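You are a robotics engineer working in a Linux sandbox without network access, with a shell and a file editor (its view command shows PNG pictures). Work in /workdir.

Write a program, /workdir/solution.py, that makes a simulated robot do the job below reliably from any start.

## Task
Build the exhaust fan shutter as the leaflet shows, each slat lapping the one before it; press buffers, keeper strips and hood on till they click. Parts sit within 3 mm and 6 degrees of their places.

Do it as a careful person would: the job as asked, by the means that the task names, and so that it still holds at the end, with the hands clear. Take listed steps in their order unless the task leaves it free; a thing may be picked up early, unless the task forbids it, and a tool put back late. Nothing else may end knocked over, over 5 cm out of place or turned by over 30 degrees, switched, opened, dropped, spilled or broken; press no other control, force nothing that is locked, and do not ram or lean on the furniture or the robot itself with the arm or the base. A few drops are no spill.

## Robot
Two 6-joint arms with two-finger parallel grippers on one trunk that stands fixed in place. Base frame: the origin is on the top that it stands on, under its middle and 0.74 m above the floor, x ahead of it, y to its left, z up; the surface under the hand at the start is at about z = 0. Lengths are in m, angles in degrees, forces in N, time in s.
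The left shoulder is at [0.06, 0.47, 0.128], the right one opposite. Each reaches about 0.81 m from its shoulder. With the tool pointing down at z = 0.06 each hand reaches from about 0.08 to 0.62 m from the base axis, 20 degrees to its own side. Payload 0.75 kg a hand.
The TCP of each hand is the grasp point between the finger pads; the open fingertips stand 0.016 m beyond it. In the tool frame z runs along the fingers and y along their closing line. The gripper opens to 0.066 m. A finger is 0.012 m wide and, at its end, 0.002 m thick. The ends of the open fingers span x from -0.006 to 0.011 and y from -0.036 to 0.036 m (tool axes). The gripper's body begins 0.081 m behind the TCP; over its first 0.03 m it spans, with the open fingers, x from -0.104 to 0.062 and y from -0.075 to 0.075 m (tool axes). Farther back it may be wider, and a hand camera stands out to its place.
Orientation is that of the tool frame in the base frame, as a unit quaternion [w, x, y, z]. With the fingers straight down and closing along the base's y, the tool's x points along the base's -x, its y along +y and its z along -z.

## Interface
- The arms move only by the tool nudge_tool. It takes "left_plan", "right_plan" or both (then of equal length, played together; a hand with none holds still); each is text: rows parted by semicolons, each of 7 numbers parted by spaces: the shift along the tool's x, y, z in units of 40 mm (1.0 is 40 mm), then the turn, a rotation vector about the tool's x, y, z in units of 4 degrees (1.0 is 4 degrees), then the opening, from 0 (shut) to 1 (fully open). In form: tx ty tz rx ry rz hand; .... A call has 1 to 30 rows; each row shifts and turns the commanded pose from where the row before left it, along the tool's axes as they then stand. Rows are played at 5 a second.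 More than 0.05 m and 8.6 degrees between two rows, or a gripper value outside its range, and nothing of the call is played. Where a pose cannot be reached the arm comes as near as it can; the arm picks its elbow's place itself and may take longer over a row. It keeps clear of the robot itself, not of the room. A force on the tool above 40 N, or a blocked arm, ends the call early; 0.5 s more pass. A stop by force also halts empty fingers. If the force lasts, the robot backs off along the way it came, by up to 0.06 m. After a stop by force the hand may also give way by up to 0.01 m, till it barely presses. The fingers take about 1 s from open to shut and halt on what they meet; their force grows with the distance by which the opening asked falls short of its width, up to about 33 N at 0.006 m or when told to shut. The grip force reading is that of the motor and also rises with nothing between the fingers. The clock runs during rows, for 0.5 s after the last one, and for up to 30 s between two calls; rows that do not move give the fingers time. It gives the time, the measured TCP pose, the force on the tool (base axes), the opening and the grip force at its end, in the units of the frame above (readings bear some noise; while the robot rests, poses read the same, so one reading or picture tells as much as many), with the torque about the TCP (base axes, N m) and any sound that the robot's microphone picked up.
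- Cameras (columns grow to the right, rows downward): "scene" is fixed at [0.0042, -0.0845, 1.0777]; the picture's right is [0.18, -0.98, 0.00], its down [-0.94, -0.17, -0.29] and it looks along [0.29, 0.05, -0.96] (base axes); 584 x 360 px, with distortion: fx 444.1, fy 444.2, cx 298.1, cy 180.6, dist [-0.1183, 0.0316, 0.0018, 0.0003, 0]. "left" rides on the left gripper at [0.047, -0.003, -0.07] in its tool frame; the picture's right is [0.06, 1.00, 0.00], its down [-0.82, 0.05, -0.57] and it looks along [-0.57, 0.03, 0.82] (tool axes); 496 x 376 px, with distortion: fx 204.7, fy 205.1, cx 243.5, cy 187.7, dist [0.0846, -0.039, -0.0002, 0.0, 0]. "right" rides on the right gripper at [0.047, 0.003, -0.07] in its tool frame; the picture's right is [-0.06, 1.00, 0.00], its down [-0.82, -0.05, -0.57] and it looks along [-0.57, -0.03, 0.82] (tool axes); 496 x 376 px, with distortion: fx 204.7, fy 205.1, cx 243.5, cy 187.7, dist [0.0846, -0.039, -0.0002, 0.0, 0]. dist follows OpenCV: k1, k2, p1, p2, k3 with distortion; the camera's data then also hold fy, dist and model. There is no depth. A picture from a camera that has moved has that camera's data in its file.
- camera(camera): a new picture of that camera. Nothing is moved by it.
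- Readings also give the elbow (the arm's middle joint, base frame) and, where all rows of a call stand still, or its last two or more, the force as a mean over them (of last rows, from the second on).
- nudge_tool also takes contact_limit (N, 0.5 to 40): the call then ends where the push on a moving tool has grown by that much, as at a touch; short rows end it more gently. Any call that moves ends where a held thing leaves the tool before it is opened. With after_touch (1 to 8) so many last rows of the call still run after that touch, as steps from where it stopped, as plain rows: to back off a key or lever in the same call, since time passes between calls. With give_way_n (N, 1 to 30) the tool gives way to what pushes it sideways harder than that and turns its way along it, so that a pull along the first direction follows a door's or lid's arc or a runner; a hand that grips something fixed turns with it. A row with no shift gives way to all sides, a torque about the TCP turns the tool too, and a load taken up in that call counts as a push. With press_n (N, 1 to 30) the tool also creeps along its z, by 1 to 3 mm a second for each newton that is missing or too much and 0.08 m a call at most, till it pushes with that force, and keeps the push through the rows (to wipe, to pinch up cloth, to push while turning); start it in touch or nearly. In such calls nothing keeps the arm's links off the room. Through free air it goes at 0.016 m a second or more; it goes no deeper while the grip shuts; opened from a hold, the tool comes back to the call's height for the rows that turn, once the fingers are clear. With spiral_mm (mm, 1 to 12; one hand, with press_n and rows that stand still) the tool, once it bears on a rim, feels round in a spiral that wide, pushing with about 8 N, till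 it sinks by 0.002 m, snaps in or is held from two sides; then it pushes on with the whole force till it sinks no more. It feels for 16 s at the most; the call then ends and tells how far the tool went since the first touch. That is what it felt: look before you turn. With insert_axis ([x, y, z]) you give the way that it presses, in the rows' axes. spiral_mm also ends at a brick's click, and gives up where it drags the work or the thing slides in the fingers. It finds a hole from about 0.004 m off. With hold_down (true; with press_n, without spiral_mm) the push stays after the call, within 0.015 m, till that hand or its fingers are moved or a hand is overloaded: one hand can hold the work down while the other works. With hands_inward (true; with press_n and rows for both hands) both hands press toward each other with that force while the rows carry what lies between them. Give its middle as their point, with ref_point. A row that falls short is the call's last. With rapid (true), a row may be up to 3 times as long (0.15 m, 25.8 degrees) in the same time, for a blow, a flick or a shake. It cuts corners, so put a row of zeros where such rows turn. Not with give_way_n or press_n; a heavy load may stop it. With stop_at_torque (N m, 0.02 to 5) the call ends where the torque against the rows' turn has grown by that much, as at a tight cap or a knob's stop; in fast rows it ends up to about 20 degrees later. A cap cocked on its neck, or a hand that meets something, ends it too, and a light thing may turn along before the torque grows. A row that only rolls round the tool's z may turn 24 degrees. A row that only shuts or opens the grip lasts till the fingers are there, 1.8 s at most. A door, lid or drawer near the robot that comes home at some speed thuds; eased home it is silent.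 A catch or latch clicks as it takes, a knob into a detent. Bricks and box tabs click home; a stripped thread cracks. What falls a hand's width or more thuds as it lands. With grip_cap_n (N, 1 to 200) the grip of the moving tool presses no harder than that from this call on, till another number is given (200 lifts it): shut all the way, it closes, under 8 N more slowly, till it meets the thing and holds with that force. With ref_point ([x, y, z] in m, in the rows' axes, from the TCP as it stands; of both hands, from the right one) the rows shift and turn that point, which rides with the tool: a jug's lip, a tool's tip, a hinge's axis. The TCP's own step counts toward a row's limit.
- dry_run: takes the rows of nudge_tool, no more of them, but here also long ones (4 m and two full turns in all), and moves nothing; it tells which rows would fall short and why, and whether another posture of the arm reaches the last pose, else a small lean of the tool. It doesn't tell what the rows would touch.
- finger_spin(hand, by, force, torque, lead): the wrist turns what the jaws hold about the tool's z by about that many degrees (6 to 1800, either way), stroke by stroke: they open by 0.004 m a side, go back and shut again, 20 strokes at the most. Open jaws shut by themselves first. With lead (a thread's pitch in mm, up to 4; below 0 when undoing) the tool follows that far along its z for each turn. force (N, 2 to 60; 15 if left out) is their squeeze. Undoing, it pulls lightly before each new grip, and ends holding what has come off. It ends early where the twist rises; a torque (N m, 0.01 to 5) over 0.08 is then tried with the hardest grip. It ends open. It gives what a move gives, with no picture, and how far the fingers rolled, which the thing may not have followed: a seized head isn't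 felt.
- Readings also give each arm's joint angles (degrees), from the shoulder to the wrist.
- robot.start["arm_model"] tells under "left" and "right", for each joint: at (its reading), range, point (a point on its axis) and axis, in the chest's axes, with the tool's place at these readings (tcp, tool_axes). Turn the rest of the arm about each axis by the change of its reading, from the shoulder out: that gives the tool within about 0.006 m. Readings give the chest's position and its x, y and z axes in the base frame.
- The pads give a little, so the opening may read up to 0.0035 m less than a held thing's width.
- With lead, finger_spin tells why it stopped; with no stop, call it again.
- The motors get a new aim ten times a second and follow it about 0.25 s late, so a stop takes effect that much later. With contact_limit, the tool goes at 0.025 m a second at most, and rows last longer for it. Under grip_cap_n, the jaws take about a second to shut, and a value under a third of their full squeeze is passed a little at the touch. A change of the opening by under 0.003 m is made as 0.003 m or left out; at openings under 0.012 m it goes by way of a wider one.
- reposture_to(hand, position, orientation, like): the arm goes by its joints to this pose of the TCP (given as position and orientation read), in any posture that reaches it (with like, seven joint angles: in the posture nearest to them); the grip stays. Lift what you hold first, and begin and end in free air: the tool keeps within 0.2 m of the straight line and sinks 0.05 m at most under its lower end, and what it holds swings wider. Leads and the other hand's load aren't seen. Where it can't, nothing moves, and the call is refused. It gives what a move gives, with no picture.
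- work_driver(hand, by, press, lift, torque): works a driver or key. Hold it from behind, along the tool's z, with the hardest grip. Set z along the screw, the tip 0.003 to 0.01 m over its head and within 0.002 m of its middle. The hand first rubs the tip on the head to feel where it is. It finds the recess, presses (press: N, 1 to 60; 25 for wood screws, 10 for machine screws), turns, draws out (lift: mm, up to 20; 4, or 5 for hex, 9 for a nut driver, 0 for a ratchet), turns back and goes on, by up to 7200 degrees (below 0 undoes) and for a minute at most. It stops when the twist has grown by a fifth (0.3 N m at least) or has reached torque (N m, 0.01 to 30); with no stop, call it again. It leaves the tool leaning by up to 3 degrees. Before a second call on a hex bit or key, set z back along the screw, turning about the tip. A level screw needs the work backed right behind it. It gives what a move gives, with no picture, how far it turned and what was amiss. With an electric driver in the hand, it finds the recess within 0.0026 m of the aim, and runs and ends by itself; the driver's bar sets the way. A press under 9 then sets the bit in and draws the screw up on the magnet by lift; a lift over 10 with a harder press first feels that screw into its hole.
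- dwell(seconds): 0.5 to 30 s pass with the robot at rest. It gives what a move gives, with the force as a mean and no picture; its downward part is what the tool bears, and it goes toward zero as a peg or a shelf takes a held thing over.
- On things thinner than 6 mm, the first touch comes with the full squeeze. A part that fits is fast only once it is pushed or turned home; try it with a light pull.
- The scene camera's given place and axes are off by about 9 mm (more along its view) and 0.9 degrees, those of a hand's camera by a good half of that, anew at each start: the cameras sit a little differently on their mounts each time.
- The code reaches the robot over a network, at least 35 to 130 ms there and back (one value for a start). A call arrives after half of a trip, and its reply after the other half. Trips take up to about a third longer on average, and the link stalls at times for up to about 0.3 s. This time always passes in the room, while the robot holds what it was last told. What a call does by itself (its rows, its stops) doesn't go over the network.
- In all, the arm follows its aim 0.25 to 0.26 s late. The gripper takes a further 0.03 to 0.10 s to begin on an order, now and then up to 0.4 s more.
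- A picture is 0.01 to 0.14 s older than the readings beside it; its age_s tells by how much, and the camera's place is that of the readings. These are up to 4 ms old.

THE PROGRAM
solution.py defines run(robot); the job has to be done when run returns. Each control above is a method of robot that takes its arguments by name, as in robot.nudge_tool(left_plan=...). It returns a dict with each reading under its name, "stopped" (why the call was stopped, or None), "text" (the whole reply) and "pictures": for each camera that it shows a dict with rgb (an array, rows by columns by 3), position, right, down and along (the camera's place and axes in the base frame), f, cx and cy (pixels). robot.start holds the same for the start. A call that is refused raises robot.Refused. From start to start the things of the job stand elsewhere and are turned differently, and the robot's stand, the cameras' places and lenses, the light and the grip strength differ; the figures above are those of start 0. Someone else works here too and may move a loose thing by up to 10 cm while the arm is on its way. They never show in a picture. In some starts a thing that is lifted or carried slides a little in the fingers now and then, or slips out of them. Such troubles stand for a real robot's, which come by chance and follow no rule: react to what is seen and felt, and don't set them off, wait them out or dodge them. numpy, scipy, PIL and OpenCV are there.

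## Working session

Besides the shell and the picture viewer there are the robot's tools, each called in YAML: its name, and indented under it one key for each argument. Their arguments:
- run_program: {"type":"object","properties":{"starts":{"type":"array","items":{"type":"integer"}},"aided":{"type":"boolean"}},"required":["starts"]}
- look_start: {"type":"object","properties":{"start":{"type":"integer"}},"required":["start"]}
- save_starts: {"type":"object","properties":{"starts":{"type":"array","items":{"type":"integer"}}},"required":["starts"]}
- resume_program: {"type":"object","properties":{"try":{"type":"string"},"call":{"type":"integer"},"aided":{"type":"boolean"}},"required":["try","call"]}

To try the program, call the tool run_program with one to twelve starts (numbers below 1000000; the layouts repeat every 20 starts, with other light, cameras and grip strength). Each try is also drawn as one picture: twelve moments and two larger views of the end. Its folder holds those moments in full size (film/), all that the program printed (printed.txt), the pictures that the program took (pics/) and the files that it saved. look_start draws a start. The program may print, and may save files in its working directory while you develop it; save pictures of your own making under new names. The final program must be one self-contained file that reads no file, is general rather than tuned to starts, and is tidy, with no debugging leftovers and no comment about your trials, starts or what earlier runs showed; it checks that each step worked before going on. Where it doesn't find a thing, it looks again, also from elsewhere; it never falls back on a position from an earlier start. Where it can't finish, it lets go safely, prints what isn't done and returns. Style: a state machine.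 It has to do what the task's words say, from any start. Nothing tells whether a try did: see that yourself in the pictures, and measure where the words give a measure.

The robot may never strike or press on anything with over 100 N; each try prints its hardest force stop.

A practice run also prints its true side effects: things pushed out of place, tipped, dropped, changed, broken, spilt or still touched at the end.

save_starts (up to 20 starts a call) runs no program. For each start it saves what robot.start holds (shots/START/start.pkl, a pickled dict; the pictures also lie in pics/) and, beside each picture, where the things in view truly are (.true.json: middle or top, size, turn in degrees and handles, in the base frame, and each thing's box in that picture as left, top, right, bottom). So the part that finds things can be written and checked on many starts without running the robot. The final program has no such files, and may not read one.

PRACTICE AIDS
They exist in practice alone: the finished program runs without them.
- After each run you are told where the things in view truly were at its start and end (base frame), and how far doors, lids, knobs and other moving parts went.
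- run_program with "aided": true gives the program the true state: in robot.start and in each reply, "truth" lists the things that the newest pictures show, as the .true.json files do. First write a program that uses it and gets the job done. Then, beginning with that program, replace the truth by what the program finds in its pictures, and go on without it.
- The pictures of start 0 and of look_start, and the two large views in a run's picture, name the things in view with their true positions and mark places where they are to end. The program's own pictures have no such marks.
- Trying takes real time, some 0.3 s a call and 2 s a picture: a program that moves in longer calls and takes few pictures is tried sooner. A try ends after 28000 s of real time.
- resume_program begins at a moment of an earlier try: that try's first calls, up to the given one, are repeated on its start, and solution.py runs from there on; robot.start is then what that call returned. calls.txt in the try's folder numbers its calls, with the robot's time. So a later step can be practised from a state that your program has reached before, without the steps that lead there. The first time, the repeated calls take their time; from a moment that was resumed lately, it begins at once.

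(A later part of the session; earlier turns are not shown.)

```bash
cd /workdir; cat src/plan.py
```

```text
from src.scene import *

HEADROOM = 0.032
FRAME_HOME = np.array([0.275, 0.045, 180])
LEANS = (0, 10, -10, 20, -20, 28, -28, 35, -40)
ROLLS = (0, 7, -7, 14, -14, 22, -22)
PAD_GIVE = 1.1 * MM


def cheapest(options, extra):
    """Of some (cost, item), the one that costs least with extra(item) added, which is dear to reckon."""
    best = np.inf, None
    for cost, item in sorted(options, key=lambda option: option[0]):
        if cost >= best[0]:
            break
        best = min(best, (cost + extra(item), item), key=lambda option: option[0])
    return best


def within_reach(hand, T):
    """T, or else the nearest pose toward the shoulder that the hand reaches."""
    inward = unit((hand.shoulder - T[:3, 3]) * (1, 1, 0))
    return min((pose(p=way * inward) @ T for way in np.arange(0, 0.07, 0.01)), key=lambda T: hand.joints_for(T) is None)


def slant(T):
    return angle(T[:3, 2], -Z)


class Grasp:
    """A way to grip a part from above, with the camera looking along the handle."""

    def __init__(self, handle, way, offset, lean, roll, swivel):
        self.handle, self.way, self.offset, self.lean, self.roll, self.swivel = handle, way, offset, lean, roll, swivel

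    def at(self, P):
        """The tool's pose for a part at P, the part's width between the fingers, and the way up from there."""
        axis = self.way * P[:3, :3] @ self.handle.axis
        across = turn(Z, self.swivel) @ unit(np.cross(-Z, axis))
        upright = np.c_[np.cross(across, -Z), across, -Z] @ turn(X, self.roll)
        across, up, R = upright[:, 1], -upright[:, 2], upright @ turn(Y, self.lean)
        section = apply(P, self.handle.section) + self.offset * axis
        side, height = section @ across, section @ up
        widest = min(height[side > side.max() - 2.5 * MM].max(), height[side < side.min() + 2.5 * MM].max())
        tips = min(height.min() + self.handle.clear, widest - self.handle.bite) + 5 * MM * abs(R[:, 0] @ up)
        pinch = min(height.mean(), tips + 6 * MM)
        touch = section.mean(0) + across * ((side.max() + side.min()) / 2 - side.mean()) + up * (pinch - height.mean())
        return pose(R, touch + R[:, 2] * (tips - pinch) / (R[:, 2] @ up) - R @ FINGERTIPS[0]), np.ptp(side), up

    def skew(self, kind, P):
        """The cost of pads that meet a part askew: a block turns flat against them, but a slat is flipped."""
        T, width, up = self.at(P)
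        if kind is not SLAT:
            return (kind in STRIPS) * max(0, np.degrees(np.arccos(np.abs(T[:3, 1] @ P[:3, :3]).max().clip(0, 1))) - 14) / 6
        side, height = np.array([T[:3, 1], up]) @ apply(P, self.handle.section).T
        one, other = height[side > side.max() - 2.5 * MM], height[side < side.min() + 2.5 * MM]
        return max(0, np.degrees(max(one.min() - other.max(), other.min() - one.max()) / width) - 7) / 3


def grasps(kind, P):
    """The grasps of a part at P, each with its cost."""
    leans, rolls = LEANS[:9 if kind is BUFFER else 7], ROLLS[:7 if kind in STRIPS and tilt(P) > 4 else 1]
    swivels = (0, 16, -16) if kind is BUFFER and 45 < tilt(P) < 135 else (0,)
    return [(abs(lean) / 15 + abs(roll) / 24 + abs(swivel) / 3 + 0.25 * rank
             + 1.5 * (offset > 0.05 or kind is FRAME and handle is not kind.handles[0]), Grasp(handle, way, offset, lean, roll, swivel))
            for handle in kind.handles if abs(P[2, :3] @ handle.axis) < 0.55
            for way, (rank, offset), lean, roll, swivel in itertools.product((1, -1), enumerate(handle.offsets), leans, rolls, swivels)]


def squared(kind, held):
    """A part's pose in the tool once the pads have turned it flat against them, if it is nearly so."""
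    facing = held[:3, np.abs(held[1, :3]).argmax()]
    if kind is BUFFER and abs(held[1, 2]) < 0.7:
        facing = unit(Y - held[1, 2] * held[:3, 2])
    facing = facing * np.sign(facing[1])
    if angle(facing, Y) > (25 if kind in (KEEPER, HOOD) else 18):
        return held
    pads = pose(p=FINGERTIPS[0] - 3 * MM * Z)
    return pads @ pose(rot(np.cross(facing, Y))) @ inv(pads) @ held


def unrest(kind, P):
    """How far a part that is let go at P is from standing: 0 if it stands, more if it will lie, most on its head."""
    if kind is not BUFFER:
        return min(angle(P[2, :3], R[2]) / 10 + 4 * (R[2, 2] < 0.9) for R, _ in kind.rests)
    return min(abs(tilt(P) - rest) / 12 + rest / 10 + 19 * (abs(tilt(P) - rest) > 28) for rest in (0, 90, 180))


class Planner:
    """Chooses the poses of the hands."""

    def __init__(self, scene, hands):
        self.scene, self.hands, self.failed = scene, hands, []

    def effort(self, hand, T, opening, margin=0.0):
        """The cost of a pose: for an awkward posture, for coming near things, and for having failed before."""
        cost, fingers = hand.strain(T), apply(T, finger_points(opening))
        if cost == np.inf or self.scene.elbow_room(np.vstack([fingers, apply(T, BODY_POINTS)])).min() < -5 * MM:
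            return np.inf
        maybe, surely = (np.clip(margin + 1 * MM - self.scene.room(fingers, clutter), 0, 6 * MM) for clutter in (CLUTTER_TOP, 0))
        body = margin + 8 * MM - self.scene.room(apply(T, BODY_POINTS))
        again = sum(4 * np.exp(-np.sum((gap(T, other) / np.repeat([0.012, 0.3], 3)) ** 2)) for other in self.failed)
        return cost + (maybe.sum() + 2 * np.maximum(surely - 2 * MM, 0).sum()) / (10 * MM) + max(body.max(), 0) / (3 * MM) + again

    def vantage(self, hand, corners, azimuth, dip=22):
        """A pose from which a hand's camera sees some corners, looking about that way and `dip` degrees off straight down."""
        def stand(option):
            swing, tip, aim, roll, distance = option
            R = turn(Z, azimuth + swing) @ turn(X, roll) @ DOWN @ turn(Y, aim - dip - tip)
            return pose(R, corners.mean(0) - R @ (turn(Y, -aim) @ Z * distance + hand.mount[:3, 3]))

        def extra(option):
            T = stand(option)
            hidden = 12 * np.mean(~hand.blank.shows(hand.blank.project(apply(inv(T @ hand.mount), corners))))
            return hidden + self.effort(hand, T, FULL_OPENING, 0.025)

        options = itertools.product((0, 20, -20, 45, -45, 90, -90, 180), (0, 15, -15), (18, 27), (0, 20, -20), np.arange(0.13, 0.29, 0.03))
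        cost, best = cheapest([(abs(o[0]) / 40 + abs(o[1]) / 15 + abs(o[3]) / 15 + o[4] / 0.07, o) for o in options], extra)
        note("  vantage", hand.side, cost, best)  #DEV
        if cost > 14:
            raise Trouble("there is no place to look from")
        return stand(best)

    def route(self, hand, T, load):
        """The joint angles of a way to T that stays high and clear of the tall things, with some points of a load."""
        points = np.vstack([BODY_POINTS, finger_points(FULL_OPENING), load])
        height = self.scene.assembly.corners[:, 2].max() + HEADROOM
        first, last = (within_reach(hand, raised(P, max(0, height - apply(P, points)[:, 2].min()))) for P in (hand.T, T))
        wanted = min(0.025, *(self.scene.elbow_room(apply(P, points)).min() - 2 * MM for P in (hand.T, T)))
        hubs = [(x, P[1, 3], max(first[2, 3], last[2, 3]) + lift) for lift in (0, 0.05) for x in (0.28, 0.22, 0.34) for P in (last, first)]

        def aloft(q):
            high = hand.joints_for(raised(hand.tool(q), max(0, height - apply(hand.tool(q), points)[:, 2].min())), q)
            return q if high is None else high

        best, up = (-np.inf, None), hand.way(hand.q, [first])
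        for stops in [[]] + [[pose(P[:3, :3], hub) for P in (first, last)] for hub in hubs]:
            over = [aloft(q) for q in hand.way(up[-1], stops + [last])]
            way = up[1:] + over[1:] + hand.path(over[-1], T, STRIDE)
            swept = np.vstack([apply(hand.tool(q), points) for q in way])
            room = min(self.scene.elbow_room(swept).min(), min(map(hand.foot_room, way)) + wanted + 2 * MM)
            best = max(best, (room, way), key=lambda option: option[0])
            if room > wanted:
                break
        return best[1]

    def frame_sites(self):
        """The best few places for the frame, each with its cost: on bare mat, where both hands reach all of it."""
        space, sites = self.scene.open_space(), []
        for shift in itertools.product(np.arange(-30, 41, 10) * MM, np.arange(-30, 41, 5) * MM, (0, -6, 6)):
            x, y, yaw = FRAME_HOME + shift
            site = pose(turn(Z, yaw), (x, y, 0))
            under = apply(site, footprint(FRAME.size[:2] / 2))
            cramped = max(0, 0.014 - space[self.scene.cells(under)].min()) / (2 * MM)
            sites.append((self.remoteness(site) + cramped + 60 * max(0, np.mean(self.scene.ground(under) > 4 * MM) - 0.02), site))
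        return sorted(sites, key=lambda site: site[0])[:6]

    @staticmethod
    def remoteness(T):
        """How far a frame at T is from where the hands reach it best; up to 1 is near enough."""
        return np.linalg.norm(np.r_[T[:2, 3] - FRAME_HOME[:2], wrap(heading(T) - FRAME_HOME[2])] / (0.016, 0.018, 12))

    def delivery(self, hand, kind, held, width, goals):
        """The cheapest of some (cost, pose) to which a hand can bring a part."""
        def extra(P):
            T = P @ inv(held)
            return hand.strain(raised(T, 0.05)) + (hand.strain(T) + hand.burden(T, P) if kind is FRAME else self.effort(hand, T, width + 3 * MM))

        return cheapest([(cost + 0.1 * max(0, slant(P @ inv(held)) - 22), P) for cost, P in goals if slant(P @ inv(held)) < 38], extra)

    @staticmethod
    def detour(kind, held):
        """The cost of a grip that cannot deliver: the part has to be handed over or set down first."""
        if kind is not BUFFER and slant(held) > 60:
            return 8 + 4 * ramp(abs(held[0, 3]), 0.045, 0.02) + max(0, slant(held) - 145) / 5
        return 12 + min(unrest(kind, pose(DOWN @ turn(Y, lean)) @ held) for lean in LEANS)

    def pick(self, kind, P, goals):
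        """The hand, grasp and opening with which to pick up a part at P."""
        def extra(option):
            hand, grasp, spare = option
            T, width, _ = grasp.at(P)
            cost = self.effort(hand, T, width + spare) + hand.strain(raised(T, 0.08 if kind is FRAME else 0.06))
            cost += hand.burden(T, P) if kind is FRAME else 0
            if cost == np.inf:
                return cost
            if kind is FRAME and (end := hand.joints_for(goals[0][1] @ inv(P) @ T)) is not None:
                cost += abs(end - hand.joints_for(T))[5] / np.pi
            helds = [squared(kind, inv(T) @ P)] + [inv(T) @ P] * (kind is SLAT)
            return cost + max(min(self.delivery(hand, kind, held, width, goals)[0], self.detour(kind, held)) for held in helds)

        options = [(cost + grasp.skew(kind, P), grasp) for cost, grasp in grasps(kind, P)]
        options = [(cost + narrow, (hand, grasp, spare)) for cost, grasp in options for hand in self.hands
                   for narrow, spare in ((0, 0.013), (0.8, 0.007))]
        cost, best = cheapest(options, extra)
        if best is None:
            raise Trouble(f"the {kind.name} is out of reach")
        note("  pick", best[0].side, cost, best[1].way, best[1].offset, best[1].lean, best[1].roll, best[1].swivel, best[2])  #DEV
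        return best

    def parking(self, hand, kind, held, width, helper):
        """A pose in which to set a part down on bare ground, upright if it can be, where `helper` reaches it."""
        outline = footprint(kind.size[:2] / 2 + (0.03 if kind is BUFFER else 0.012))
        points = np.vstack([apply(held, kind.shape.corners), finger_points(width)])
        stances = [(unrest(kind, pose(R) @ held), R) for lean in LEANS for roll in (0, 6, -6) for R in [DOWN @ turn(X, roll) @ turn(Y, lean)]]
        stances = sorted(stances, key=lambda stance: stance[0])[:3]
        options = []
        for spot in grid((0.14, -0.42), (0.47, 0.43), 0.025).reshape(-1, 2):
            reach = np.linalg.norm(spot - helper.shoulder[:2])
            away = np.linalg.norm(spot - hand.T[:2, 3]) / 0.2 + 8 * ramp(reach, 0.48, 0.66) + 8 * ramp(reach, 0.3, 0.2) + 4 * ramp(spot[0], 0.22, 0.14)
            away += 4 * ramp(self.scene.leaflet_room(np.r_[spot, 0][None])[0], 0.15, 0.05)
            for yaw in range(0, 360, 30):
                under = apply(pose(turn(Z, yaw), np.r_[spot, 0]), outline)
                heights = self.scene.ground(under)
                level = min(np.median(heights), BOARD_TOP)
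                # The boards carry cradles that the chart does not show.
                rough = (7 if kind is BUFFER else 3) * ramp(level, 0, BOARD_TOP) + 30 * np.mean((np.abs(heights - level) > 3 * MM) | self.scene.over_frame(under, 0.1 * self.scene.frame_lost))
                for cost, R in stances:
                    R = turn(Z, yaw) @ R
                    T = pose(R, np.r_[spot - (R @ apply(held, kind.middle))[:2], level - (points @ R[2]).min()])
                    options.append((cost + away + rough, T))
        cost, T = cheapest(options, lambda T: self.effort(hand, raised(T, 1 * MM), width + 0.008) + hand.strain(raised(T, 0.05)))
        note("  parking", cost, T)  #DEV
        if T is None:
            raise Trouble(f"there is nowhere to set the {kind.name} down")
        return T

    def poke(self, point, along):
        """A hand and a pose in which its shut fingertips touch a point, lying across a part that runs `along` that heading."""
        options = []
        for yaw, lean, roll in itertools.product((90, -90, 45, -45, 135, -135), (0, 8, -8, 16, -16, 24, -24), (0, 10, -10)):
            R = turn(Z, along + yaw) @ DOWN @ turn(Y, lean) @ turn(X, roll)
            T = pose(R, point - R @ (FINGERTIPS[0] - np.sign(lean) * 3 * MM * X))
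            options += [(abs(abs(yaw) - 90) / 45 + abs(lean) / 8 + abs(roll) / 8, (hand, T)) for hand in self.hands]
        best = cheapest(options, lambda o: self.effort(o[0], raised(o[1], 4 * MM), 0) + o[0].strain(raised(o[1], 0.04)))[1]
        if best is None:
            raise Trouble("a peg is out of reach")
        return best

    def meeting(self, giver, held, taker, kind, goals):
        """Where the giver is to hold out a part, and the taker's pose in the part's axes."""
        fingers = apply(inv(held), finger_points(0.04))
        takes = []
        for cost, grasp in grasps(kind, np.eye(4)):
            G, width, _ = grasp.at(np.eye(4))
            apart = np.linalg.norm(apply(G, finger_points(width + 0.014))[:, None] - fingers, axis=2).min()
            cost += 8 * ramp(apart, 0.035, 0.01) + max(0, angle(G[:3, 2], held[2, :3]) - 120) / 5
            takes.append((cost + min(self.delivery(taker, kind, inv(G), width, goals)[0], 10), G))
        options = []
        for cost, G in sorted(takes, key=lambda take: take[0])[:4]:
            # Both hands slant down toward the part, each from its own side.
            down, across = unit(G[:3, 2] + held[2, :3] + 1e-3 * X), unit(G[:3, 2] - held[2, :3]) * -np.sign(taker.shoulder[1])
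            level = DOWN @ np.linalg.inv(np.c_[unit(np.cross(across, down)), across, np.cross(unit(np.cross(across, down)), across)])
            for x, y, z, yaw, roll in itertools.product((0.25, 0.32), (-0.16, -0.08, 0, 0.08, 0.16), (0.13, 0.18), range(-40, 41, 20), (0, 12, -12)):
                P = pose(turn(Z, yaw) @ turn(X, roll) @ level, (x, y, z))
                low = ramp(apply(P, kind.corners)[:, 2].min(), 0.09, 0.06)
                options.append((cost + abs(roll) / 12 + abs(yaw) / 40 + 10 * (z - 0.13) + 9 * low + self.scene.over_frame(P[:3, 3]), (P, G)))

        def extra(option):
            P, G = option
            return (self.effort(giver, P @ inv(held), FULL_OPENING) + giver.strain(P @ inv(held) @ pose(p=-0.07 * Z))
                    + self.effort(taker, P @ G, FULL_OPENING) + taker.strain(P @ G @ pose(p=-0.09 * Z)))

        cost, best = cheapest(options, extra)
        note("  meeting", cost, best)  #DEV
        if best is None:
            raise Trouble("the hands cannot meet")
        return best
```

```bash
cd /workdir; cat src/parts.py src/world.py src/body.py
```

```text
from src.world import *

# The parts, in mm. Each has x along its length and z up; the frame has y from the sill to the head.
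POCKETS = -46.3 + 28.1 * np.arange(5)
WALL_TOP = 34
BOARD_TOP = 9 * MM


def frame_solids():
    solids = [box(-70.1, 70.1, -96, -70.2, 1.5, 19, "pale"), box(-70.1, 70.1, 74.1, 96, 1.5, WALL_TOP, "pale")]
    for s in (-1, 1):
        solids += [box(82.2 * s, 90.1 * s, -96, 96, 1.5, WALL_TOP, "pale"), box(90.1 * s, 106 * s, -96, 96, 1.5, 3.9, "pale"),
                   box(70.1 * s, 82.2 * s, -96, 96, 1.5, 25.7, "pale"), box(63.4 * s, 70.1 * s, -70.2, 74.1, 1.5, 3.6, "pale")]
        starts = [[(y + 4.9, WALL_TOP), (y + 3, 29.7), (y + 3, 25.7)] for y in np.r_[-99, POCKETS]]
        ends = [[(y - 3, 25.7), (y - 3, 29.7), (y - 4.9, WALL_TOP)] for y in POCKETS] + [[(96, 25.7), (96, WALL_TOP)]]
        solids += [prism(0, 70.1 * s, 82.2 * s, a + b, "pale") for a, b in zip(starts, ends)]
        solids += [rod(2, WALL_TOP, 43.2, x * s, y, 2.65, "pale") for x, y in ((81, -80.1), (81, 80.1), (45, 86.1))]
        solids += [rod(2, 19, 26.3, 40 * s, -79.3, 2.3, "pale")] + [rod(2, 3.9, 4, 98.1 * s, y, 2.8, "black") for y in (-80, 80)]
    return solids


def rectangle(y0, y1, z0, z1):
    return [(0, y, z) for y in (y0, y1) for z in (z0, z1)]


def placed(x, y, z, R=None):
    return pose(R, np.array([x, y, z]) * MM)


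def handle(section, offsets, clear, R=np.eye(3), bite=1.5):
    """Where a part can be gripped: its cross-section, how far from its middle, how far the fingertips stay off its foot,
    and how far past its widest place they go at the least."""
    return SimpleNamespace(section=np.array(section) @ R.T * MM, axis=R[:, 0], offsets=np.array(offsets) * MM, clear=clear * MM,
                           bite=bite * MM)


class Kind:
    """A kind of part.

    rests: the ways in which it can lie, each with how unusual that is; props: those in which it leans on something; wobble: by how many degrees it may lie off a rest
    (roll, pitch); twins: turns that change nothing about it; ends: its points that have to meet the frame; entry: the
    height over its seat at which they first can; play: how far off they may then be; pegs: the places on its top that are
    pressed; pins: its black points."""

    def __init__(self, name, solids, spacing, handles, rests, wobble, twins, ends, entry=0, play=0.9, pegs=(), pins=(), props=()):
        self.name, self.solids, self.shape, self.handles = name, solids, Shape(solids, spacing), handles
        self.rests, self.wobble, self.twins, self.entry = rests, wobble, [pose(R) for R in twins], entry * MM
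        self.play, self.props = play, props
        self.ends, self.pegs, self.pins = (np.reshape(points, (-1, 3)) * MM for points in (ends, pegs, pins))
        low, high = self.shape.corners.min(0), self.shape.corners.max(0)
        self.middle, self.size = (low + high) / 2, high - low
        self.corners = np.array(list(itertools.product(*zip(low, high))))

    def outline(self, margin):
        return self.corners + margin * np.sign(self.corners - self.middle)


def rolls(*angles, odd=0):
    return [(turn(Z, yaw) @ turn(X, roll), odd) for roll in angles for yaw in (0, 180)]


SAME = [np.eye(3)]
HALF_TURN = [np.eye(3), turn(Z, 180)]
FRAME = Kind(
    "frame", frame_solids(), 4.0,
    handles=[handle(rectangle(74.1, 96, 0, WALL_TOP), [0, 20, -20], 11)]
    + [handle(rectangle(70.1, 90.1, 0, WALL_TOP), [0], 11, turn(Z, yaw)) for yaw in (-90, 90)],
    rests=[(turn(Z, yaw), 0) for yaw in (0, 90, 180, 270)] + [(turn(X, 1.5), 0)], wobble=(2, 2), twins=SAME, ends=[(0, 90, 0), (0, -90, 0)],
    props=[(turn(axis, 5) @ turn(Z, yaw), 0) for axis in (X, -X, Y, -Y) for yaw in (0, 90, 180, 270)])
SCREEN = Kind(
    "insect screen",
    [box(61 * s, 68.6 * s, -70.7, 70.7, 0, 4, "green") for s in (-1, 1)] + [box(-61, 61, 63 * s, 70.7 * s, 0, 4, "green") for s in (-1, 1)]
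    + [box(-61, 61, -5.85, 5.85, 3.5, 16, "green"), box(-61, 61, -63, 63, 3, 3.5, "mesh")], 4.0,
    handles=[handle(rectangle(-6, 6, 4, 16), [18], 2.5)],
    rests=[(turn(Z, yaw), 0) for yaw in (0, 90)], wobble=(4, 4), twins=HALF_TURN, ends=[(68, 70, 0), (-68, -70, 0)], entry=30, play=1.4)
BUFFER_BODY = rod(2, 0.12, 11.88, 0, 0, 5.88, "red", 16)
BUFFER = Kind(
    "buffer", [BUFFER_BODY], 1.5,
    handles=[handle(BUFFER_BODY.corners / MM @ R, offsets, clear, R)
             for R, offsets, clear in [(turn(Z, yaw), [0], 3.3) for yaw in range(0, 180, 20)] + [(turn(Y, 90), [0, 2.5, -2.5], 1.8)]],
    rests=[(np.eye(3), 0)] + [(turn(Z, yaw) @ turn(Y, 90), 0.02) for yaw in range(0, 180, 45)], wobble=(0.5, 0.5),
    twins=[turn(Z, yaw) for yaw in range(0, 360, 30)], ends=[(0, 0, 0)], entry=7.5, pegs=[(0, 0, 12)])
SLAT = Kind(
    "slat", [box(-68.7, 68.7, -18.4, 16.4, -3.1, -1.3, "pale"), box(-68.7, 68.7, -18.4, -16.9, -1.3, 7, "pale"),
             rod(0, -68.7, 68.7, 15.4, -4.3, 2.95, "grey")] + [rod(0, 68.7 * s, 80.5 * s, 15.4, -4.3, 2.25, "black") for s in (-1, 1)], 3.0,
    handles=[handle([(0, -18.4, -3.1), (0, 15.4, -7.3), (0, 18.4, -4.3), (0, -18.4, 7)], [28, 36, 20, 58], 2.2)],
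    rests=rolls(0) + rolls(165, odd=0.03), wobble=(6, 4), twins=SAME, ends=[(80, 15.4, -4.3), (-80, 15.4, -4.3)], entry=7, play=1.3,
    pins=[(75, 15.4, -4.3), (-75, 15.4, -4.3)], props=rolls(40, 80, 120, -40, -80, -120, -158))
KEEPER = Kind(
    "keeper strip", [box(-88, 88, -8.95, 8.95, 0, 12, "dark")]
    + [rod(2, z, z + 0.1, 80.2 * s, 0, 3.6, "black") for s in (-1, 1) for z in (-0.1, 12)], 3.0,
    handles=[handle(rectangle(-9, 9, 0, 12), [38, 46, 18, 10, 70], 3)],
    rests=[(np.eye(3), 0)] + rolls(90, odd=0.04), wobble=(5, 4), twins=HALF_TURN, ends=[(80, 0, 0), (-80, 0, 0)], entry=9,
    pegs=[(72, 0, 12), (-72, 0, 12)], props=rolls(30, 60))
HOOD = Kind(
    "hood", [box(-69, 69, -9, 9, 0, 9.8, "pale"), box(-69, 69, 5.75, 8.9, 9.8, 22.9, "pale"),
             prism(0, -69, 69, [(8.9, 22.9), (1.4, 36), (-1.75, 36), (5.75, 22.9)], "pale")]
    + [rod(2, z, z + 0.1, 45 * s, 0, 3.45, "black") for s in (-1, 1) for z in (-0.1, 9.8)], 3.0,
    handles=[handle([(0, y, z) for y, z in ((-9, 0), (9, 0), (8.9, 22.9), (1.4, 36), (-1.75, 36), (-9, 9.8))], [24, 34, 14, 46, 60], 3, bite=3.5)],
    rests=rolls(0, 98, 118) + rolls(-100, odd=0.02), wobble=(8, 4), twins=SAME, ends=[(45, 0, 0), (-45, 0, 0)], entry=9,
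    pegs=[(45, 0, 36), (-45, 0, 36)], props=rolls(35, 68, 155, -35, -68, -135, -170))
STRIPS = (SLAT, KEEPER, HOOD)


def slat_pose(pocket, height, roll):
    return placed(0, pocket, height, turn(X, -roll)) @ placed(0, -15.4, 4.3)


def seat(kind, T, release=None):
    """A part's place in the frame's axes, and the pose at which the fingers let go of it."""
    return SimpleNamespace(kind=kind, T=T, release=T if release is None else release)


# In the leaflet's order.
SEATS = ([seat(SCREEN, placed(0, 1.95, 3.8))] + [seat(BUFFER, placed(x, -79.3, 19)) for x in (40, -40)]
         + [seat(SLAT, slat_pose(y, 28, 4), slat_pose(y, 30.5, 6)) for y in POCKETS]
         + [seat(KEEPER, placed(x, 0, WALL_TOP, turn(Z, 90))) for x in (81, -81)] + [seat(HOOD, placed(0, 86.1, WALL_TOP))])
from src.body import *

# What one picture's reckoned camera pose may be off by, however well the arm's errors are known.
VIEW_NOISE = np.diag(np.repeat([0.4 * MM, np.radians(0.12)], 3) ** 2)
SHAPE_NOISE = np.diag(np.repeat([0.3 * MM, np.radians(0.2)], 3) ** 2)


def spread(shift, height, tilt, yaw):
    """The covariance of a pose, from its uncertainties in mm and degrees."""
    return np.diag(np.r_[np.array([shift, shift, height]) * MM, np.radians([tilt, tilt, yaw])] ** 2)


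def both(R):
    return np.kron(np.eye(2), R)


class Place:
    """Where a thing stands for as long as nothing moves it."""

    def __init__(self, T, doubt):
        self.T, self.guess, self.doubt, self.cov, self.slot = T, T, doubt, doubt, None


class World:
    """Estimates the arms' errors and the places of things together, from all that the cameras have seen."""

    def __init__(self, bodies):
        self.bodies, self.places, self.sightings = bodies, [], []
        self.cov = np.diag(np.tile(ERROR_SPREAD, len(bodies)) ** 2)

    def columns(self, stance):
        return len(ERROR_SPREAD) * self.bodies.index(stance.body) + np.arange(len(ERROR_SPREAD))

    def model(self, stance, place):
        """A place's pose in the camera's axes, its slopes by the arm's errors and by the place, and its noise."""
        camera = stance.body.camera(stance.q)
        into = both(camera[:3, :3].T)
        lever = np.eye(6)
        lever[:3, 3:] = -skew(place.T[:3, 3] - camera[:3, 3])
        return inv(camera) @ place.T, np.c_[-into @ lever @ stance.slopes, into], into @ lever @ VIEW_NOISE @ lever.T @ into.T

    def expect(self, view, place):
        """A place's pose in the camera's axes, and the covariance of that."""
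        T, slopes, noise = self.model(view.stance, place)
        columns = self.columns(view.stance)
        if place.slot is None:
            cov = block_diag(self.cov[np.ix_(columns, columns)], place.doubt)
        else:
            columns = np.r_[columns, place.slot]
            cov = self.cov[np.ix_(columns, columns)]
        return T, slopes @ cov @ slopes.T + noise

    def add(self, view, place, fit):
        if place.slot is None:
            place.slot = len(self.bodies) * len(ERROR_SPREAD) + 6 * len(self.places) + np.arange(6)
            self.places.append(place)
        self.sightings.append((view.stance, place, fit))
        self.solve()

    def solve(self):
        count = len(self.bodies) * len(ERROR_SPREAD)
        for turn_number in range(5):
            normal = block_diag(np.diag(np.tile(ERROR_SPREAD, len(self.bodies)) ** -2), *(np.linalg.inv(p.doubt) for p in self.places))
            pull = normal @ np.concatenate([-b.errors for b in self.bodies] + [gap(p.guess, p.T) for p in self.places])
            for stance, place, fit in self.sightings:
                T, slopes, noise = self.model(stance, place)
                miss = gap(fit.measured, T)
                weight = np.linalg.solve(fit.information @ (noise + SHAPE_NOISE) + np.eye(6), fit.information)
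                fit.chi = miss @ weight @ miss  #DEV
                if turn_number or fit is not self.sightings[-1][2]:
                    weight = weight / (1 + miss @ weight @ miss / 25)
                columns = np.r_[self.columns(stance), place.slot]
                normal[np.ix_(columns, columns)] += slopes.T @ weight @ slopes
                pull[columns] += slopes.T @ weight @ miss
            self.cov = np.linalg.inv(normal)
            step = self.cov @ pull
            for body, part in zip(self.bodies, np.split(step[:count], len(self.bodies))):
                body.errors = body.errors + part
            for place in self.places:
                place.T, place.cov = nudged(place.T, step[place.slot]), self.cov[np.ix_(place.slot, place.slot)]
            if turn_number and np.abs(step).max() < 1e-3:
                break
from src.kin import *
from src.view import *

FULL_OPENING = 0.066
TIP = 0.016
USUAL_LOAD = np.array([0, 4.5, 3, 0, 0, 0])
# Spread of an arm's unknown errors: joint offsets, give under its weight, place of its base, place of its camera.
ERROR_SPREAD = np.r_[np.radians([1.0, 1.5, 1.5, 3.0, 3.0, 3.0]), np.radians([0.3, 0.3, 1.0, 1.0]),
                     [3 * MM] * 3, np.radians([0.3] * 2), [1.2 * MM] * 3, np.radians([0.5] * 3)]


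class Fingers:
    """The outline of the two open fingers in the tool's axes, in the manner of a Shape."""

    tint, spacing = "black", 4.0
    OUTLINE = np.array([(15.1, 14.4, -14), (8.8, 2.3, 16), (-0.95, 0, 16), (-17.65, 4.6, -30)]) * MM

    @classmethod
    def edges(cls, eye, spacing):
        share = np.linspace(0.07, 0.95, 16)[:, None]
        points, across = [], []
        for side in (-1, 1):
            outline = (cls.OUTLINE + Y * FULL_OPENING / 2) * (1, side, 1)
            for head, tail in (outline[:2], outline[2:]):
                points.append(head + (tail - head) * share)
                rays = points[-1] - eye
                across.append(side * unit(np.cross(rays, tail - head)) * np.linalg.norm(rays, axis=1)[:, None])
        return np.vstack(points), np.vstack(across), np.ones(4 * len(share), bool)

    @classmethod
    def covers(cls, opening):
        """Closed outlines round all that the fingers and their knuckles hide from the camera."""
        finger = [(11, 2, 17.5), (9, -1, 17.5), (-2, -1, 17.5), (-10.3, 1, -6), (-18.7, 3, -30), (-27, 3, -54), (0, 0.5, -82),
                  (22, 27, -44), (16.4, 14.6, -14)]
        knuckle = [(32, 8, -51), (32.3, 19.5, -52), (30.5, 24.5, -54), (26, 27, -57), (22, 27.5, -60), (19, 29, -70),
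                   (10, 34, -79), (10, 2, -79)]
        return [(np.array(outline) * MM + Y * opening / 2) * (1, side, 1) for outline in (finger, knuckle) for side in (-1, 1)]


class Body:
    """Where an arm's fingers and camera truly are, given its readings."""

    def __init__(self, start, side):
        self.side = side
        self.chain = Chain(start["arm_model"][side], start["chest position"])
        self.gain = colour_gain(start["pictures"][side]["rgb"])
        self.told_mount = inv(self.read_pose(start)) @ self.told_camera(start["pictures"][side])
        self.mount = self.told_mount
        self.errors = np.zeros(len(ERROR_SPREAD))

    def read_pose(self, reply):
        w, x, y, z = reply[self.side + "_orientation"]
        return pose(Rotation.from_quat([x, y, z, w]).as_matrix(), reply[self.side + "_position"])

    @staticmethod
    def told_camera(picture):
        axes = np.c_[picture["right"], picture["down"], picture["along"]]
        return pose(Rotation.from_matrix(axes).as_matrix(), picture["position"])

    def joints(self, reply):
        """The joint angles of a reply, refined by the finer reading of the tool's pose."""
        q = np.radians(reply[self.side + "_joint angles"])[JOINTS]
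        weight = np.repeat([1 / (0.1 * MM), 1 / np.radians(0.04)], 3)
        J, miss = self.chain.jacobian(q) * weight[:, None], gap(self.read_pose(reply), self.chain.forward(q)) * weight
        return q + np.linalg.solve(J.T @ J + np.eye(6) / np.radians(0.1) ** 2, J.T @ miss)

    def find_fingers(self, picture):
        """Learns from the open fingers in a picture how the camera sits on the hand."""
        view = View(picture, self.gain)
        found = view.fit(Fingers, inv(self.told_mount), np.diag(np.repeat([6 * MM, np.radians(0.3)], 3) ** 2))
        if found:
            self.mount = inv(found.T)
        return found

    def offsets(self, q, errors):
        return errors[:6] + np.r_[0, errors[6:10], 0] * (self.chain.weight_torque(q) - USUAL_LOAD)

    def ends(self, errors):
        base = nudged(pose(p=self.chain.points[1]), np.r_[errors[10:15], 0]) @ pose(p=-self.chain.points[1])
        return base, nudged(np.eye(4), errors[15:])

    def tool(self, q, errors=None):
        errors = self.errors if errors is None else errors
        base, hand = self.ends(errors)
        return base @ self.chain.forward(q + self.offsets(q, errors)) @ hand

    def camera(self, q, errors=None):
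        return self.tool(q, errors) @ self.mount

    def view(self, picture, reply):
        """A picture as a View, with the stance of the arm that took it."""
        view = View(picture, self.gain)
        for outline in Fingers.covers(reply[self.side + "_gripper_width"]):
            view.hide(apply(inv(self.mount), outline))
        q = self.joints(reply)
        camera = self.camera(q)
        slopes = np.array([gap(self.camera(q, self.errors + d), camera) for d in 1e-5 * np.eye(len(self.errors))]).T / 1e-5
        view.stance = SimpleNamespace(body=self, q=q, slopes=slopes)
        return view
```

```bash
cd /workdir; cat src/scene.py src/seek.py
```

```text
from src.seek import *

CELL = 2.5 * MM
MAT_TOP = 1.5 * MM
CLUTTER_TOP = 0.022
HEAP_TOP = 0.13
LEAFLET_LEAN = 0.47
SLACK = spread(0.8, 0.8, 0.4, 0.4)
FRAME_BULK = Shape([box(-109, 109, -99, 99, 0, 6, ""), box(-93, 93, -99, 99, 0, 44, "")])


class Scene:
    """What is known of the table: the frame with the parts seated in it, the bare ground, the leaflet and any heap of cloth."""

    def __init__(self, world):
        self.world, self.frame, self.frame_misses = world, None, 0
        self.seated, self.riders, self.assembly = [], [], FRAME.shape
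        self.spots = grid(*TABLE, CELL)
        self.mat, self.board, self.paper, self.cloth, self.screen = np.zeros((5,) + self.spots.shape[:2], np.float32)
        self.heap_room = np.ones(self.spots.shape[:2])
        # For each y of the chart: the x of the line of the leaflet's foot, and how far to the side the leaflet is.
        self.leaflet_foot, self.leaflet_aside = np.full((2, self.spots.shape[1]), 9.0)

    def add_seated(self, kind, T):
        self.seated.append((kind, T))
        solids = [moved(solid, at) for part, at in self.seated for solid in part.solids]
        self.riders, self.assembly = [(Shape(solids), None)], Shape(FRAME.solids + solids)

    @property
    def frame_lost(self):
        return self.frame_misses > 1

    def over_frame(self, points, margin=0.0):
        if self.frame is None:
            return np.zeros(points.shape[:-1], bool)
        local = (points[..., :2] - self.frame.T[:2, 3]) @ self.frame.T[:2, :2]
        return np.all(np.abs(local) < FRAME.size[:2] / 2 + margin, -1)

    def chart(self, view):
        """Notes where a view shows bare mat, bare board, paper, cloth and the screen. What earlier views showed there fades."""
        for layer, tint, level in ((self.mat, "mat", MAT_TOP), (self.board, "wood", BOARD_TOP), (self.paper, "pale", 0),
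                                   (self.cloth, "cloth", 0.01), (self.screen, "green", 0.02)):
            found, seen = tint_at(view, tint, self.spots, level)
            if layer is self.screen:
                found = cv2.morphologyEx(cv2.medianBlur(found * seen, 3), cv2.MORPH_CLOSE, np.ones((27, 27)))
            if self.frame:
                near = seen & self.over_frame(self.spots, 0.07)
                eye, *spots = apply(inv(self.frame.T), np.vstack([view.camera[:3, 3], np.insert(self.spots[near], 2, level, 1)]))
                seen[near] = FRAME_BULK.cast(eye, np.reshape(spots, (-1, 3)) - eye)[0] > 1
            layer[seen] = np.maximum(0.7 * layer, found)[seen]
            layer[self.over_frame(self.spots, 3 * MM)] = tint == "mat"

    def chart_anew(self, views):
        for layer in (self.mat, self.board, self.paper, self.cloth, self.screen):
            layer[:] = 0
        for view in views:
            self.chart(view)
        blobs = label(cv2.blur(self.cloth, (7, 7)) > 0.5)[0]
        heap = (blobs > 0) & (np.bincount(blobs.ravel())[blobs] * CELL ** 2 > 0.05 ** 2)
        if heap.any():
            self.heap_room = (distance_transform_edt(~heap) - distance_transform_edt(heap)) * CELL
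        on_table = np.maximum(self.mat, self.board).sum(0) * CELL > 0.05
        sheet = cv2.blur(self.paper * (np.maximum(self.mat, self.board) < 0.5) * on_table, (9, 9)) > 0.35
        sheet = cv2.morphologyEx(sheet.astype(np.uint8), cv2.MORPH_CLOSE, np.ones((9, 9)))
        sheet = cv2.morphologyEx(sheet, cv2.MORPH_OPEN, np.ones((33, 49)))
        if sheet.any():
            rows = np.nonzero(sheet.any(0))[0]
            foot, y = self.spots[sheet.argmax(0), 0, 0][rows], self.spots[0, :, 1]
            lines = [x + slope * (y - y[row]) for x, row in zip(foot[::4], rows[::4]) for slope in np.arange(-0.15, 0.16, 0.01)]
            self.leaflet_foot = max(lines, key=lambda line: ramp(np.abs(line[rows] - foot), 4 * MM, 0).sum())
            self.leaflet_aside = distance_transform_edt(~sheet.any(0)) * CELL

    def cells(self, points):
        return tuple(np.clip(np.round((points[:, :2] - TABLE[0]) / CELL).astype(int), 0, np.array(self.mat.shape) - 1).T)

    def ground(self, points, clutter=CLUTTER_TOP):
        """The height of what lies under some points, the frame left aside; `clutter` where no bare ground was seen."""
        mat, board, screen = (ramp(layer[self.cells(points)], 0.15, 0.45) for layer in (self.mat, self.board, self.screen))
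        return np.maximum(board * BOARD_TOP + (1 - board) * (1 - mat) * clutter, screen * CLUTTER_TOP)

    def open_space(self):
        """How far each cell is from the boards and the screen."""
        taken = cv2.morphologyEx((np.maximum(self.board, self.screen) > 0.4).astype(np.uint8), cv2.MORPH_OPEN, np.ones((3, 3)))
        return (cv2.distanceTransform(1 - taken, cv2.DIST_L2, 5) - cv2.distanceTransform(taken, cv2.DIST_L2, 5)) * CELL

    def leaflet_room(self, points):
        row = self.cells(points)[1]
        room = self.leaflet_foot[row] + LEAFLET_LEAN * points[:, 2] - points[:, 0]
        return np.where(self.leaflet_aside[row] > 0, np.maximum(room, self.leaflet_aside[row]), room)

    def elbow_room(self, points):
        """How far points stay from the tall things."""
        heap = np.maximum(self.heap_room[self.cells(points)] - 0.025, points[:, 2] - HEAP_TOP)
        return np.min([self.leaflet_room(points) - 6 * MM, heap, post_room(points) + 0.02], 0)

    def room(self, points, clutter=CLUTTER_TOP):
        """How far points stay from everything."""
        room = points[:, 2] - self.ground(points, clutter)
        near = self.over_frame(points, 0.01)
        if near.any():
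            built = self.assembly.clearance(apply(inv(self.frame.T), points[near]))
            room[near] = np.minimum(room[near], np.maximum(built, points[near, 2] - FRAME.size[2] - 0.03))
        return np.minimum(room, self.elbow_room(points))

    def near_frame(self, kind, point):
        """Whether a part with its middle at a point may lie on the frame."""
        return kind is not FRAME and self.over_frame(point, kind.size[0] / 2 + 0.005)

    def support(self, kind, yaw, spot):
        """How a part comes to lie on the frame and the ground round it: how it is tipped, and how high the foot of its middle is."""
        under = footprint(kind.size[:2] / 2 - 3 * MM)
        local = apply(inv(self.frame.T), spot * (1, 1, 0) + under @ turn(Z, yaw).T)
        heights = np.maximum(5 * (1 - self.assembly.cast(5 * Z, local - 5 * Z)[0]), 3 * MM)
        slopes = grid((-0.4, -0.4), (0.41, 0.41), 0.025).reshape(-1, 2) * (kind.size[:2] > 0.1)
        levels = (heights - slopes @ under[:, :2].T).max(1)
        best = np.argmin(levels + 0.01 * np.linalg.norm(slopes, axis=1))
        return rot(turn(Z, yaw) @ (slopes[best, 1], -slopes[best, 0], 0)), levels[best]

    def lies(self, view, lead, R):
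        """The ways in which the part of a lead can lie, turned by R: on the ground, or on the frame. Each is a turn and a middle."""
        kind, eye = lead.kind, view.camera[:3, 3]

        def middle(foot):
            return eye + (lead.point - eye) * (eye[2] - foot - np.ptp(kind.shape.corners @ R[2]) / 2) / (eye[2] - lead.point[2])

        ways = [(R, middle(0 if kind is FRAME else 0.007))]
        if self.near_frame(kind, lead.point):
            foot = self.support(kind, lead.yaw, middle(0.025))[1]
            tip, foot = self.support(kind, lead.yaw, middle(foot))
            ways += [(tip @ R, middle(foot))] * bool(foot > 0.012)
        return ways

    def has_room(self, kind, T):
        """Whether a loose part can be at T: not sunk into the table or the frame, and not where another one is seated."""
        if kind is FRAME:
            return True
        core = apply(inv(self.frame.T) @ T, kind.middle + np.linspace(-0.4, 0.4, 9)[:, None] * kind.size * X)
        taken = any(np.linalg.norm(apply(at, part.middle) - core[4]) < 0.007 for part, at in self.seated)
        return not taken and core[4, 2] > -4 * MM and np.mean(self.assembly.clearance(core) < -2.5 * MM) < 0.3

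    def blockers(self, view, kind):
        """What may hide a thing of this kind in a view."""
        return self.riders if kind is FRAME else [(self.assembly, inv(view.camera) @ self.frame.T)]

    def guise(self, view, kind):
        """The shape by which a kind is sought, and what may hide it. The frame is sought with all that is seated in it."""
        return (self.assembly, []) if kind is FRAME else (kind.shape, self.blockers(view, kind))

    def loose_leads(self, view, kind, near=None):
        return [lead for lead in leads(view, kind, self.guise(view, kind)[0], self.leaflet_room, near) if self.is_loose(lead)]

    def is_loose(self, lead):
        """Whether a lead is on the table, and not on the robot or another tall thing."""
        if np.any(lead.point[:2] < TABLE[0] + 0.045) or np.any(lead.point[:2] > TABLE[1] - 0.045) or post_room(lead.point[None])[0] < 0:
            return False
        return self.elbow_room(lead.point[None])[0] > (0.05 if lead.kind is FRAME else -0.01)

    def discount(self, view):
        """Keeps the frame and the seated parts in a view from being taken for loose ones."""
        if self.frame:
            view.discount(self.assembly, inv(view.camera) @ self.frame.T)
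        return view

    def agree(self, views, kind, place):
        """Fits a kind in some views at once, from a rough place. Returns how well it explains them, and its pose."""
        def fit_in(view, doubt):
            (seen, slack), (shape, blockers) = self.world.expect(view, Place(T, SLACK)), self.guise(view, kind)
            return view.fit(shape, seen, doubt + slack, blockers), slack

        T, doubt = place.T, place.doubt
        for view in views:
            into = both(view.camera[:3, :3].T)
            fit, slack = fit_in(view, into @ doubt @ into.T)
            if fit is None:
                return 0, T
            told = into.T @ np.linalg.solve(fit.information @ slack + np.eye(6), fit.information) @ into
            doubt = np.linalg.inv(np.linalg.inv(doubt) + told)
            T = nudged(T, doubt @ told @ gap(view.camera @ fit.measured, T))
        fits = [fit_in(view, 0)[0] for view in views[len(views) == 1:]]
        score = np.mean([merit(view, kind, fit) for view, fit in zip(views, fits or [fit])])
        return score - oddness(kind, T) - 0.3 * (not self.has_room(kind, T)), T

    def first_guess(self, view, lead, lax):
        """How the part of a lead lies, as far as one view tells. How far it is from the camera is known the least."""
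        kind, eye, best = lead.kind, view.camera[:3, 3], (-np.inf, None)
        askew = lax > 1 or self.near_frame(kind, lead.point)
        for rests, lax in [(kind.rests, lax)] + [(kind.props, max(lax, 2))] * bool(askew):
            for R, _ in rests if best[0] < 0.78 else ():
                for way, middle in self.lies(view, lead, turn(Z, lead.yaw) @ R):
                    place = resting(kind, way, middle, np.sqrt(lax) * (1.5 if kind is BUFFER else 4), lax)
                    ray = (middle - eye) / (eye - middle)[2]
                    place.doubt[:3, :3] += (lax * 9 * MM) ** 2 * np.outer(ray, ray) * (kind is not FRAME or leaning(kind, way))
                    best = max(best, self.agree([view], kind, place), key=lambda guess: guess[0])
        return best

    def weigh(self, views, kind, poses):
        """The ways in which a part can lie at or like some poses, each with how well it explains some views; the best first."""
        ways = [(T[:3, :3], apply(T, kind.middle)) for T in poses] + [(R, apply(poses[0], kind.middle)) for R in other_rests(kind, poses[0])]
        return sorted((self.agree(views, kind, resting(kind, R, middle, 4, 2)) for R, middle in ways), key=lambda guess: -guess[0])

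    def find(self, view, kind, place, blockers):
        T, cov = self.world.expect(view, place)
        fit = view.fit(kind.shape, T, 2 * cov, self.blockers(view, kind) + list(blockers), 0.76)
        note("  sight", kind.name, view, kind, fit, T)  #DEV
        if fit and kind is FRAME and fit.count < 130 and len(self.seated) > 5:
            # Where little of the frame itself shows, what is seated in it tells whether the right edges were taken.
            whole = max(view.fit(self.assembly, T, 2 * cov, blockers), view.refine(self.assembly, T, 2 * cov, blockers, gap(fit.T, T)), key=worth)
            ahead = apply(inv(fit.T), T[2, 3] * np.array([[0, -0.4, 1], [0, 0.4, 1]]))
            if whole and np.abs(apply(whole.T, ahead) - apply(fit.T, ahead)).max() > 1.3 * MM:
                fit = whole
                note("  whole", kind.name, view, kind, fit, T)  #DEV
        return fit if fit and fit.count >= 15 else None

    def adopt(self, views, kind, T):
        """The place of a part that some views show at T. The arms learn from them."""
        near, place = (resting(kind, T[:3, :3], apply(T, kind.middle), shift) for shift in (2, 15))
        for view, fit in [(view, self.find(view, kind, near, ())) for view in views]:
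            if worth(fit) > 0.68:
                self.world.add(view, place, fit)
        return near if place.slot is None else place

    def sight(self, view, kind, place, least=0.68, blockers=()):
        """Looks for a thing at its place in a view, and learns from it. Tells whether it was there."""
        fit = self.find(view, kind, place, blockers)
        if worth(fit) > least:
            self.world.add(view, place, fit)
        return worth(fit) > least

    def whereabouts(self, view, blockers):
        """Places at which to look for the frame, each with how unlikely it is: where it was, then farther and farther off."""
        yield 0, self.frame
        yield 0.06, standing(self.frame.T, 8, 4)
        for shift in 0.035 * np.array([0 * X, X, -X, Y, -Y]):
            T, cov = self.world.expect(view, standing(pose(p=shift) @ self.frame.T, 20, 10))
            fit = view.fit(self.assembly, T, 2 * cov, blockers)
            if worth(fit) > 0.68:
                yield 0.12, standing(view.camera @ fit.T, 8, 4)

    def sight_frame(self, view, blockers=()):
        """Finds the frame in a view, close by or a little way off. A view in which it is hidden says nothing against it."""
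        if len(view.edges(FRAME.shape, self.world.expect(view, self.frame)[0], self.riders + list(blockers), FRAME.shape.spacing)[0]) < 20:
            return True
        best = 0.57, None, None
        for cost, place in self.whereabouts(view, blockers):
            fit = self.find(view, FRAME, place, blockers)
            best = max(best, (worth(fit) - cost, place, fit), key=lambda option: option[0])
            if best[0] > 0.7:
                break
        _, place, fit = best
        self.frame_misses = 0 if fit else self.frame_misses + 1
        if fit:
            self.frame = place if place is self.frame else standing(view.camera @ fit.T, 8, 4)
            self.world.add(view, self.frame, fit)
        return bool(fit)

    def touch_frame(self):
        """The frame has been touched and may have crept."""
        self.frame = standing(self.frame.T, 2, 1)
from src.hand import *

TABLE = np.array([[0.05, -0.64], [0.70, 0.64]])
UNSEEN = 0.25


class Lead:
    """A spot at which a part may lie, and the view that shows it, if any does."""

    def __init__(self, kind, point, yaw, score=1, view=None):
        self.kind, self.point, self.yaw, self.score, self.view = kind, point, yaw, score, view

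    @property
    def fresh(self):
        """Whether it is known to be something that was not there before."""
        return self.view is not None and self.view.changes is not None


def grid(low, high, cell):
    return np.stack(np.meshgrid(*(np.arange(a, b, cell) for a, b in zip(low, high)), indexing="ij"), -1)


def footprint(half):
    """Points all over a level rectangle."""
    points = np.stack(np.meshgrid(*(np.linspace(-h, h, int(h / 0.004) + 1) for h in half), [0]), -1)
    return points.reshape(-1, 3)


def tint_at(view, tint, spots, level):
    """A tint as the view shows it at some spots of a level, and which of them it shows at all."""
    points = np.concatenate([spots, np.full(spots.shape[:-1] + (1,), level)], -1)
    camera = view.camera
    pixels = view.project(apply(inv(camera), points))
    steep = np.linalg.norm(spots - camera[:2, 3], axis=-1) < 1.5 * (camera[2, 3] - level)
    return view.read(view.sought(tint), pixels), view.shows(pixels) & steep


def templates(shape, cell):
    """For each yaw, a filter that answers to the shape's tint within its outline from above, and to none around it."""
    middle = (shape.corners.min(0) + shape.corners.max(0)) / 2
    half = int((np.linalg.norm(np.ptp(shape.corners, axis=0)[:2]) / 2 + 0.02) / cell)
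    spots = grid([-half, -half], [half + 1, half + 1], 1) * cell + middle[:2]
    met = shape.cast(5 * Z, np.c_[spots.reshape(-1, 2), np.full(spots[..., 0].size, -5)])[1]
    inside = (shape.tints[met] == shape.tint).reshape(spots.shape[:2])
    away = cv2.distanceTransform((~inside).astype(np.uint8), cv2.DIST_L2, 3) * cell
    around = (away > 0.004) & (away < 0.018)
    kernel = (inside / inside.sum() - around / around.sum()).astype(np.float32)
    return [(yaw, cv2.warpAffine(kernel, cv2.getRotationMatrix2D((half, half), yaw, 1), kernel.shape))
            for yaw in (np.arange(0, 180, 6.0) if half * cell > 0.04 else [0.0])]


def leads(view, kind, shape, room, near=None, foot=0.007):
    """Spots at which a view has something of the tint and outline of a kind's shape, the likeliest first.

    What is seen against ground where `room` leaves none does not count."""
    cell, level = (2 * MM if kind is BUFFER else 3 * MM), foot + kind.size[2] / 2
    spots = grid(*(TABLE if near is None else (near[:2] - 0.24, near[:2] + 0.24)), cell)
    tint, seen = tint_at(view, shape.tint, spots, level)
    eye = view.camera[:3, 3]
    ground = eye + (np.insert(spots.reshape(-1, 2), 2, level, 1) - eye) * eye[2] / (eye[2] - level)
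    tint = (np.where(seen, tint, UNSEEN) * (room(ground) > 2 * MM).reshape(seen.shape)).astype(np.float32)
    yaws, kernels = zip(*templates(shape, cell))
    scores = np.array([cv2.GaussianBlur(cv2.filter2D(tint, -1, kernel), (0, 0), 0.8) for kernel in kernels])
    best, found = scores.max(0), []
    if near is not None:
        best[np.linalg.norm(spots - near[:2], axis=2) > 0.12] = 0
    for _ in range(14):
        at = np.unravel_index(best.argmax(), best.shape)
        lead = Lead(kind, np.r_[spots[at], level], yaws[scores[:, at[0], at[1]].argmax()], best[at], view)
        local = (spots - spots[at]) @ turn(Z, lead.yaw)[:2, :2]
        best[np.all(np.abs(local) < kind.size[:2] * (0.75, 0.5) + 0.006, 2)] = 0
        if kind in STRIPS:
            # The edge of a wide thing answers to the filter too, but has the tint on one side.
            sides = [np.all(np.abs(local - (0, side * 0.035)) < (0.06, 0.012), 2) for side in (-1, 1)]
            lead.score -= 0.5 * np.ptp([tint[side].sum() / max(side.sum(), 1) for side in sides])
        found += [lead] * bool(lead.score > 0.27)
    return found


def merit(view, kind, fit):
    """A fit's worth, less something if the part's pins are not where it puts them."""
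    if fit is None:
        return 0
    pixels = view.project(apply(fit.T, kind.pins))
    black = view.read(view.tint("black"), pixels)[view.shows(pixels)]
    return worth(fit) - 0.15 * np.sum(1 - black) / max(len(black), 1)


def unlike(kind, A, B):
    """Whether a kind lies in another way at A than at B."""
    if kind is BUFFER:
        return abs(A[:3, 2] @ B[:3, 2]) < 0.8
    return min(np.linalg.norm(gap(A, B @ twin)[3:]) for twin in kind.twins) > np.radians(35)


def leaning(kind, T):
    """How surely a part at T lies in none of its usual ways, but against something."""
    if kind in STRIPS:
        return ramp(min(angle(R[2, 1:], T[2, 1:3]) for R, _ in kind.rests), 20, 32)
    return kind is FRAME and tilt(T) > 1


def oddness(kind, T):
    """How unusual it is for a kind to lie as at T."""
    return max(kind.rests, key=lambda rest: rest[0][2] @ T[2, :3])[1] + 0.04 * leaning(kind, T)


def other_rests(kind, T):
    """The other ways in which a kind can lie where T has it."""
    if kind in STRIPS and leaning(kind, T) > 0.5:
        return [T[:3, :3] @ turn(axis, 180) for axis in (X, Y, Z)]
    along, across = T[:3, 0], unit(np.cross(Z, T[:3, 0] + 1e-3 * T[:3, 2]))
    base = np.c_[along, across, np.cross(along, across)] if kind in STRIPS else np.eye(3) if kind is BUFFER else T[:3, :3]
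    return [Rotation.from_matrix(base @ R).as_matrix() for R, _ in kind.rests]


def standing(T, shift, yaw):
    """The place of the frame flat on the table at about T, known to `shift` mm and `yaw` degrees."""
    return Place(pose(turn(Z, heading(T)), T[:3, 3] * (1, 1, 0)), spread(shift, 0.2, 0.05, yaw))


def resting(kind, R, middle, shift, lax=1):
    """The place of a part that lies about as R turns it, with its middle known to `shift` mm; `lax` times as loosely as usual."""
    if kind is FRAME and not leaning(kind, R):
        return standing(pose(R, middle), shift, 4)
    doubt = spread(shift, shift, 1, 15 if kind is BUFFER else 4)
    across = unit(np.cross(Z, R[:, 0] + 1e-3 * R[:, 2]))
    axes = np.c_[np.cross(across, Z), across]
    doubt[3:, 3:] += axes @ np.diag((lax * np.radians(kind.wobble)) ** 2) @ axes.T
    return Place(pose(R, middle - R @ kind.middle), doubt)


def hollowness(view, T, end):
    """How much darker than its rim the middle of one end face of a buffer at T is."""
    around = np.linspace(0, 2 * np.pi, 12, endpoint=False)
    rings = np.array([np.c_[r * np.cos(around), r * np.sin(around), np.full(12, 6 + 6 * end)] for r in (1.0, 4.2)]) * MM
    middle, rim = np.median(view.read(view.image, view.project(apply(T, rings)))[..., 0], 1)
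    return np.log((rim + 8) / (middle + 8))
```

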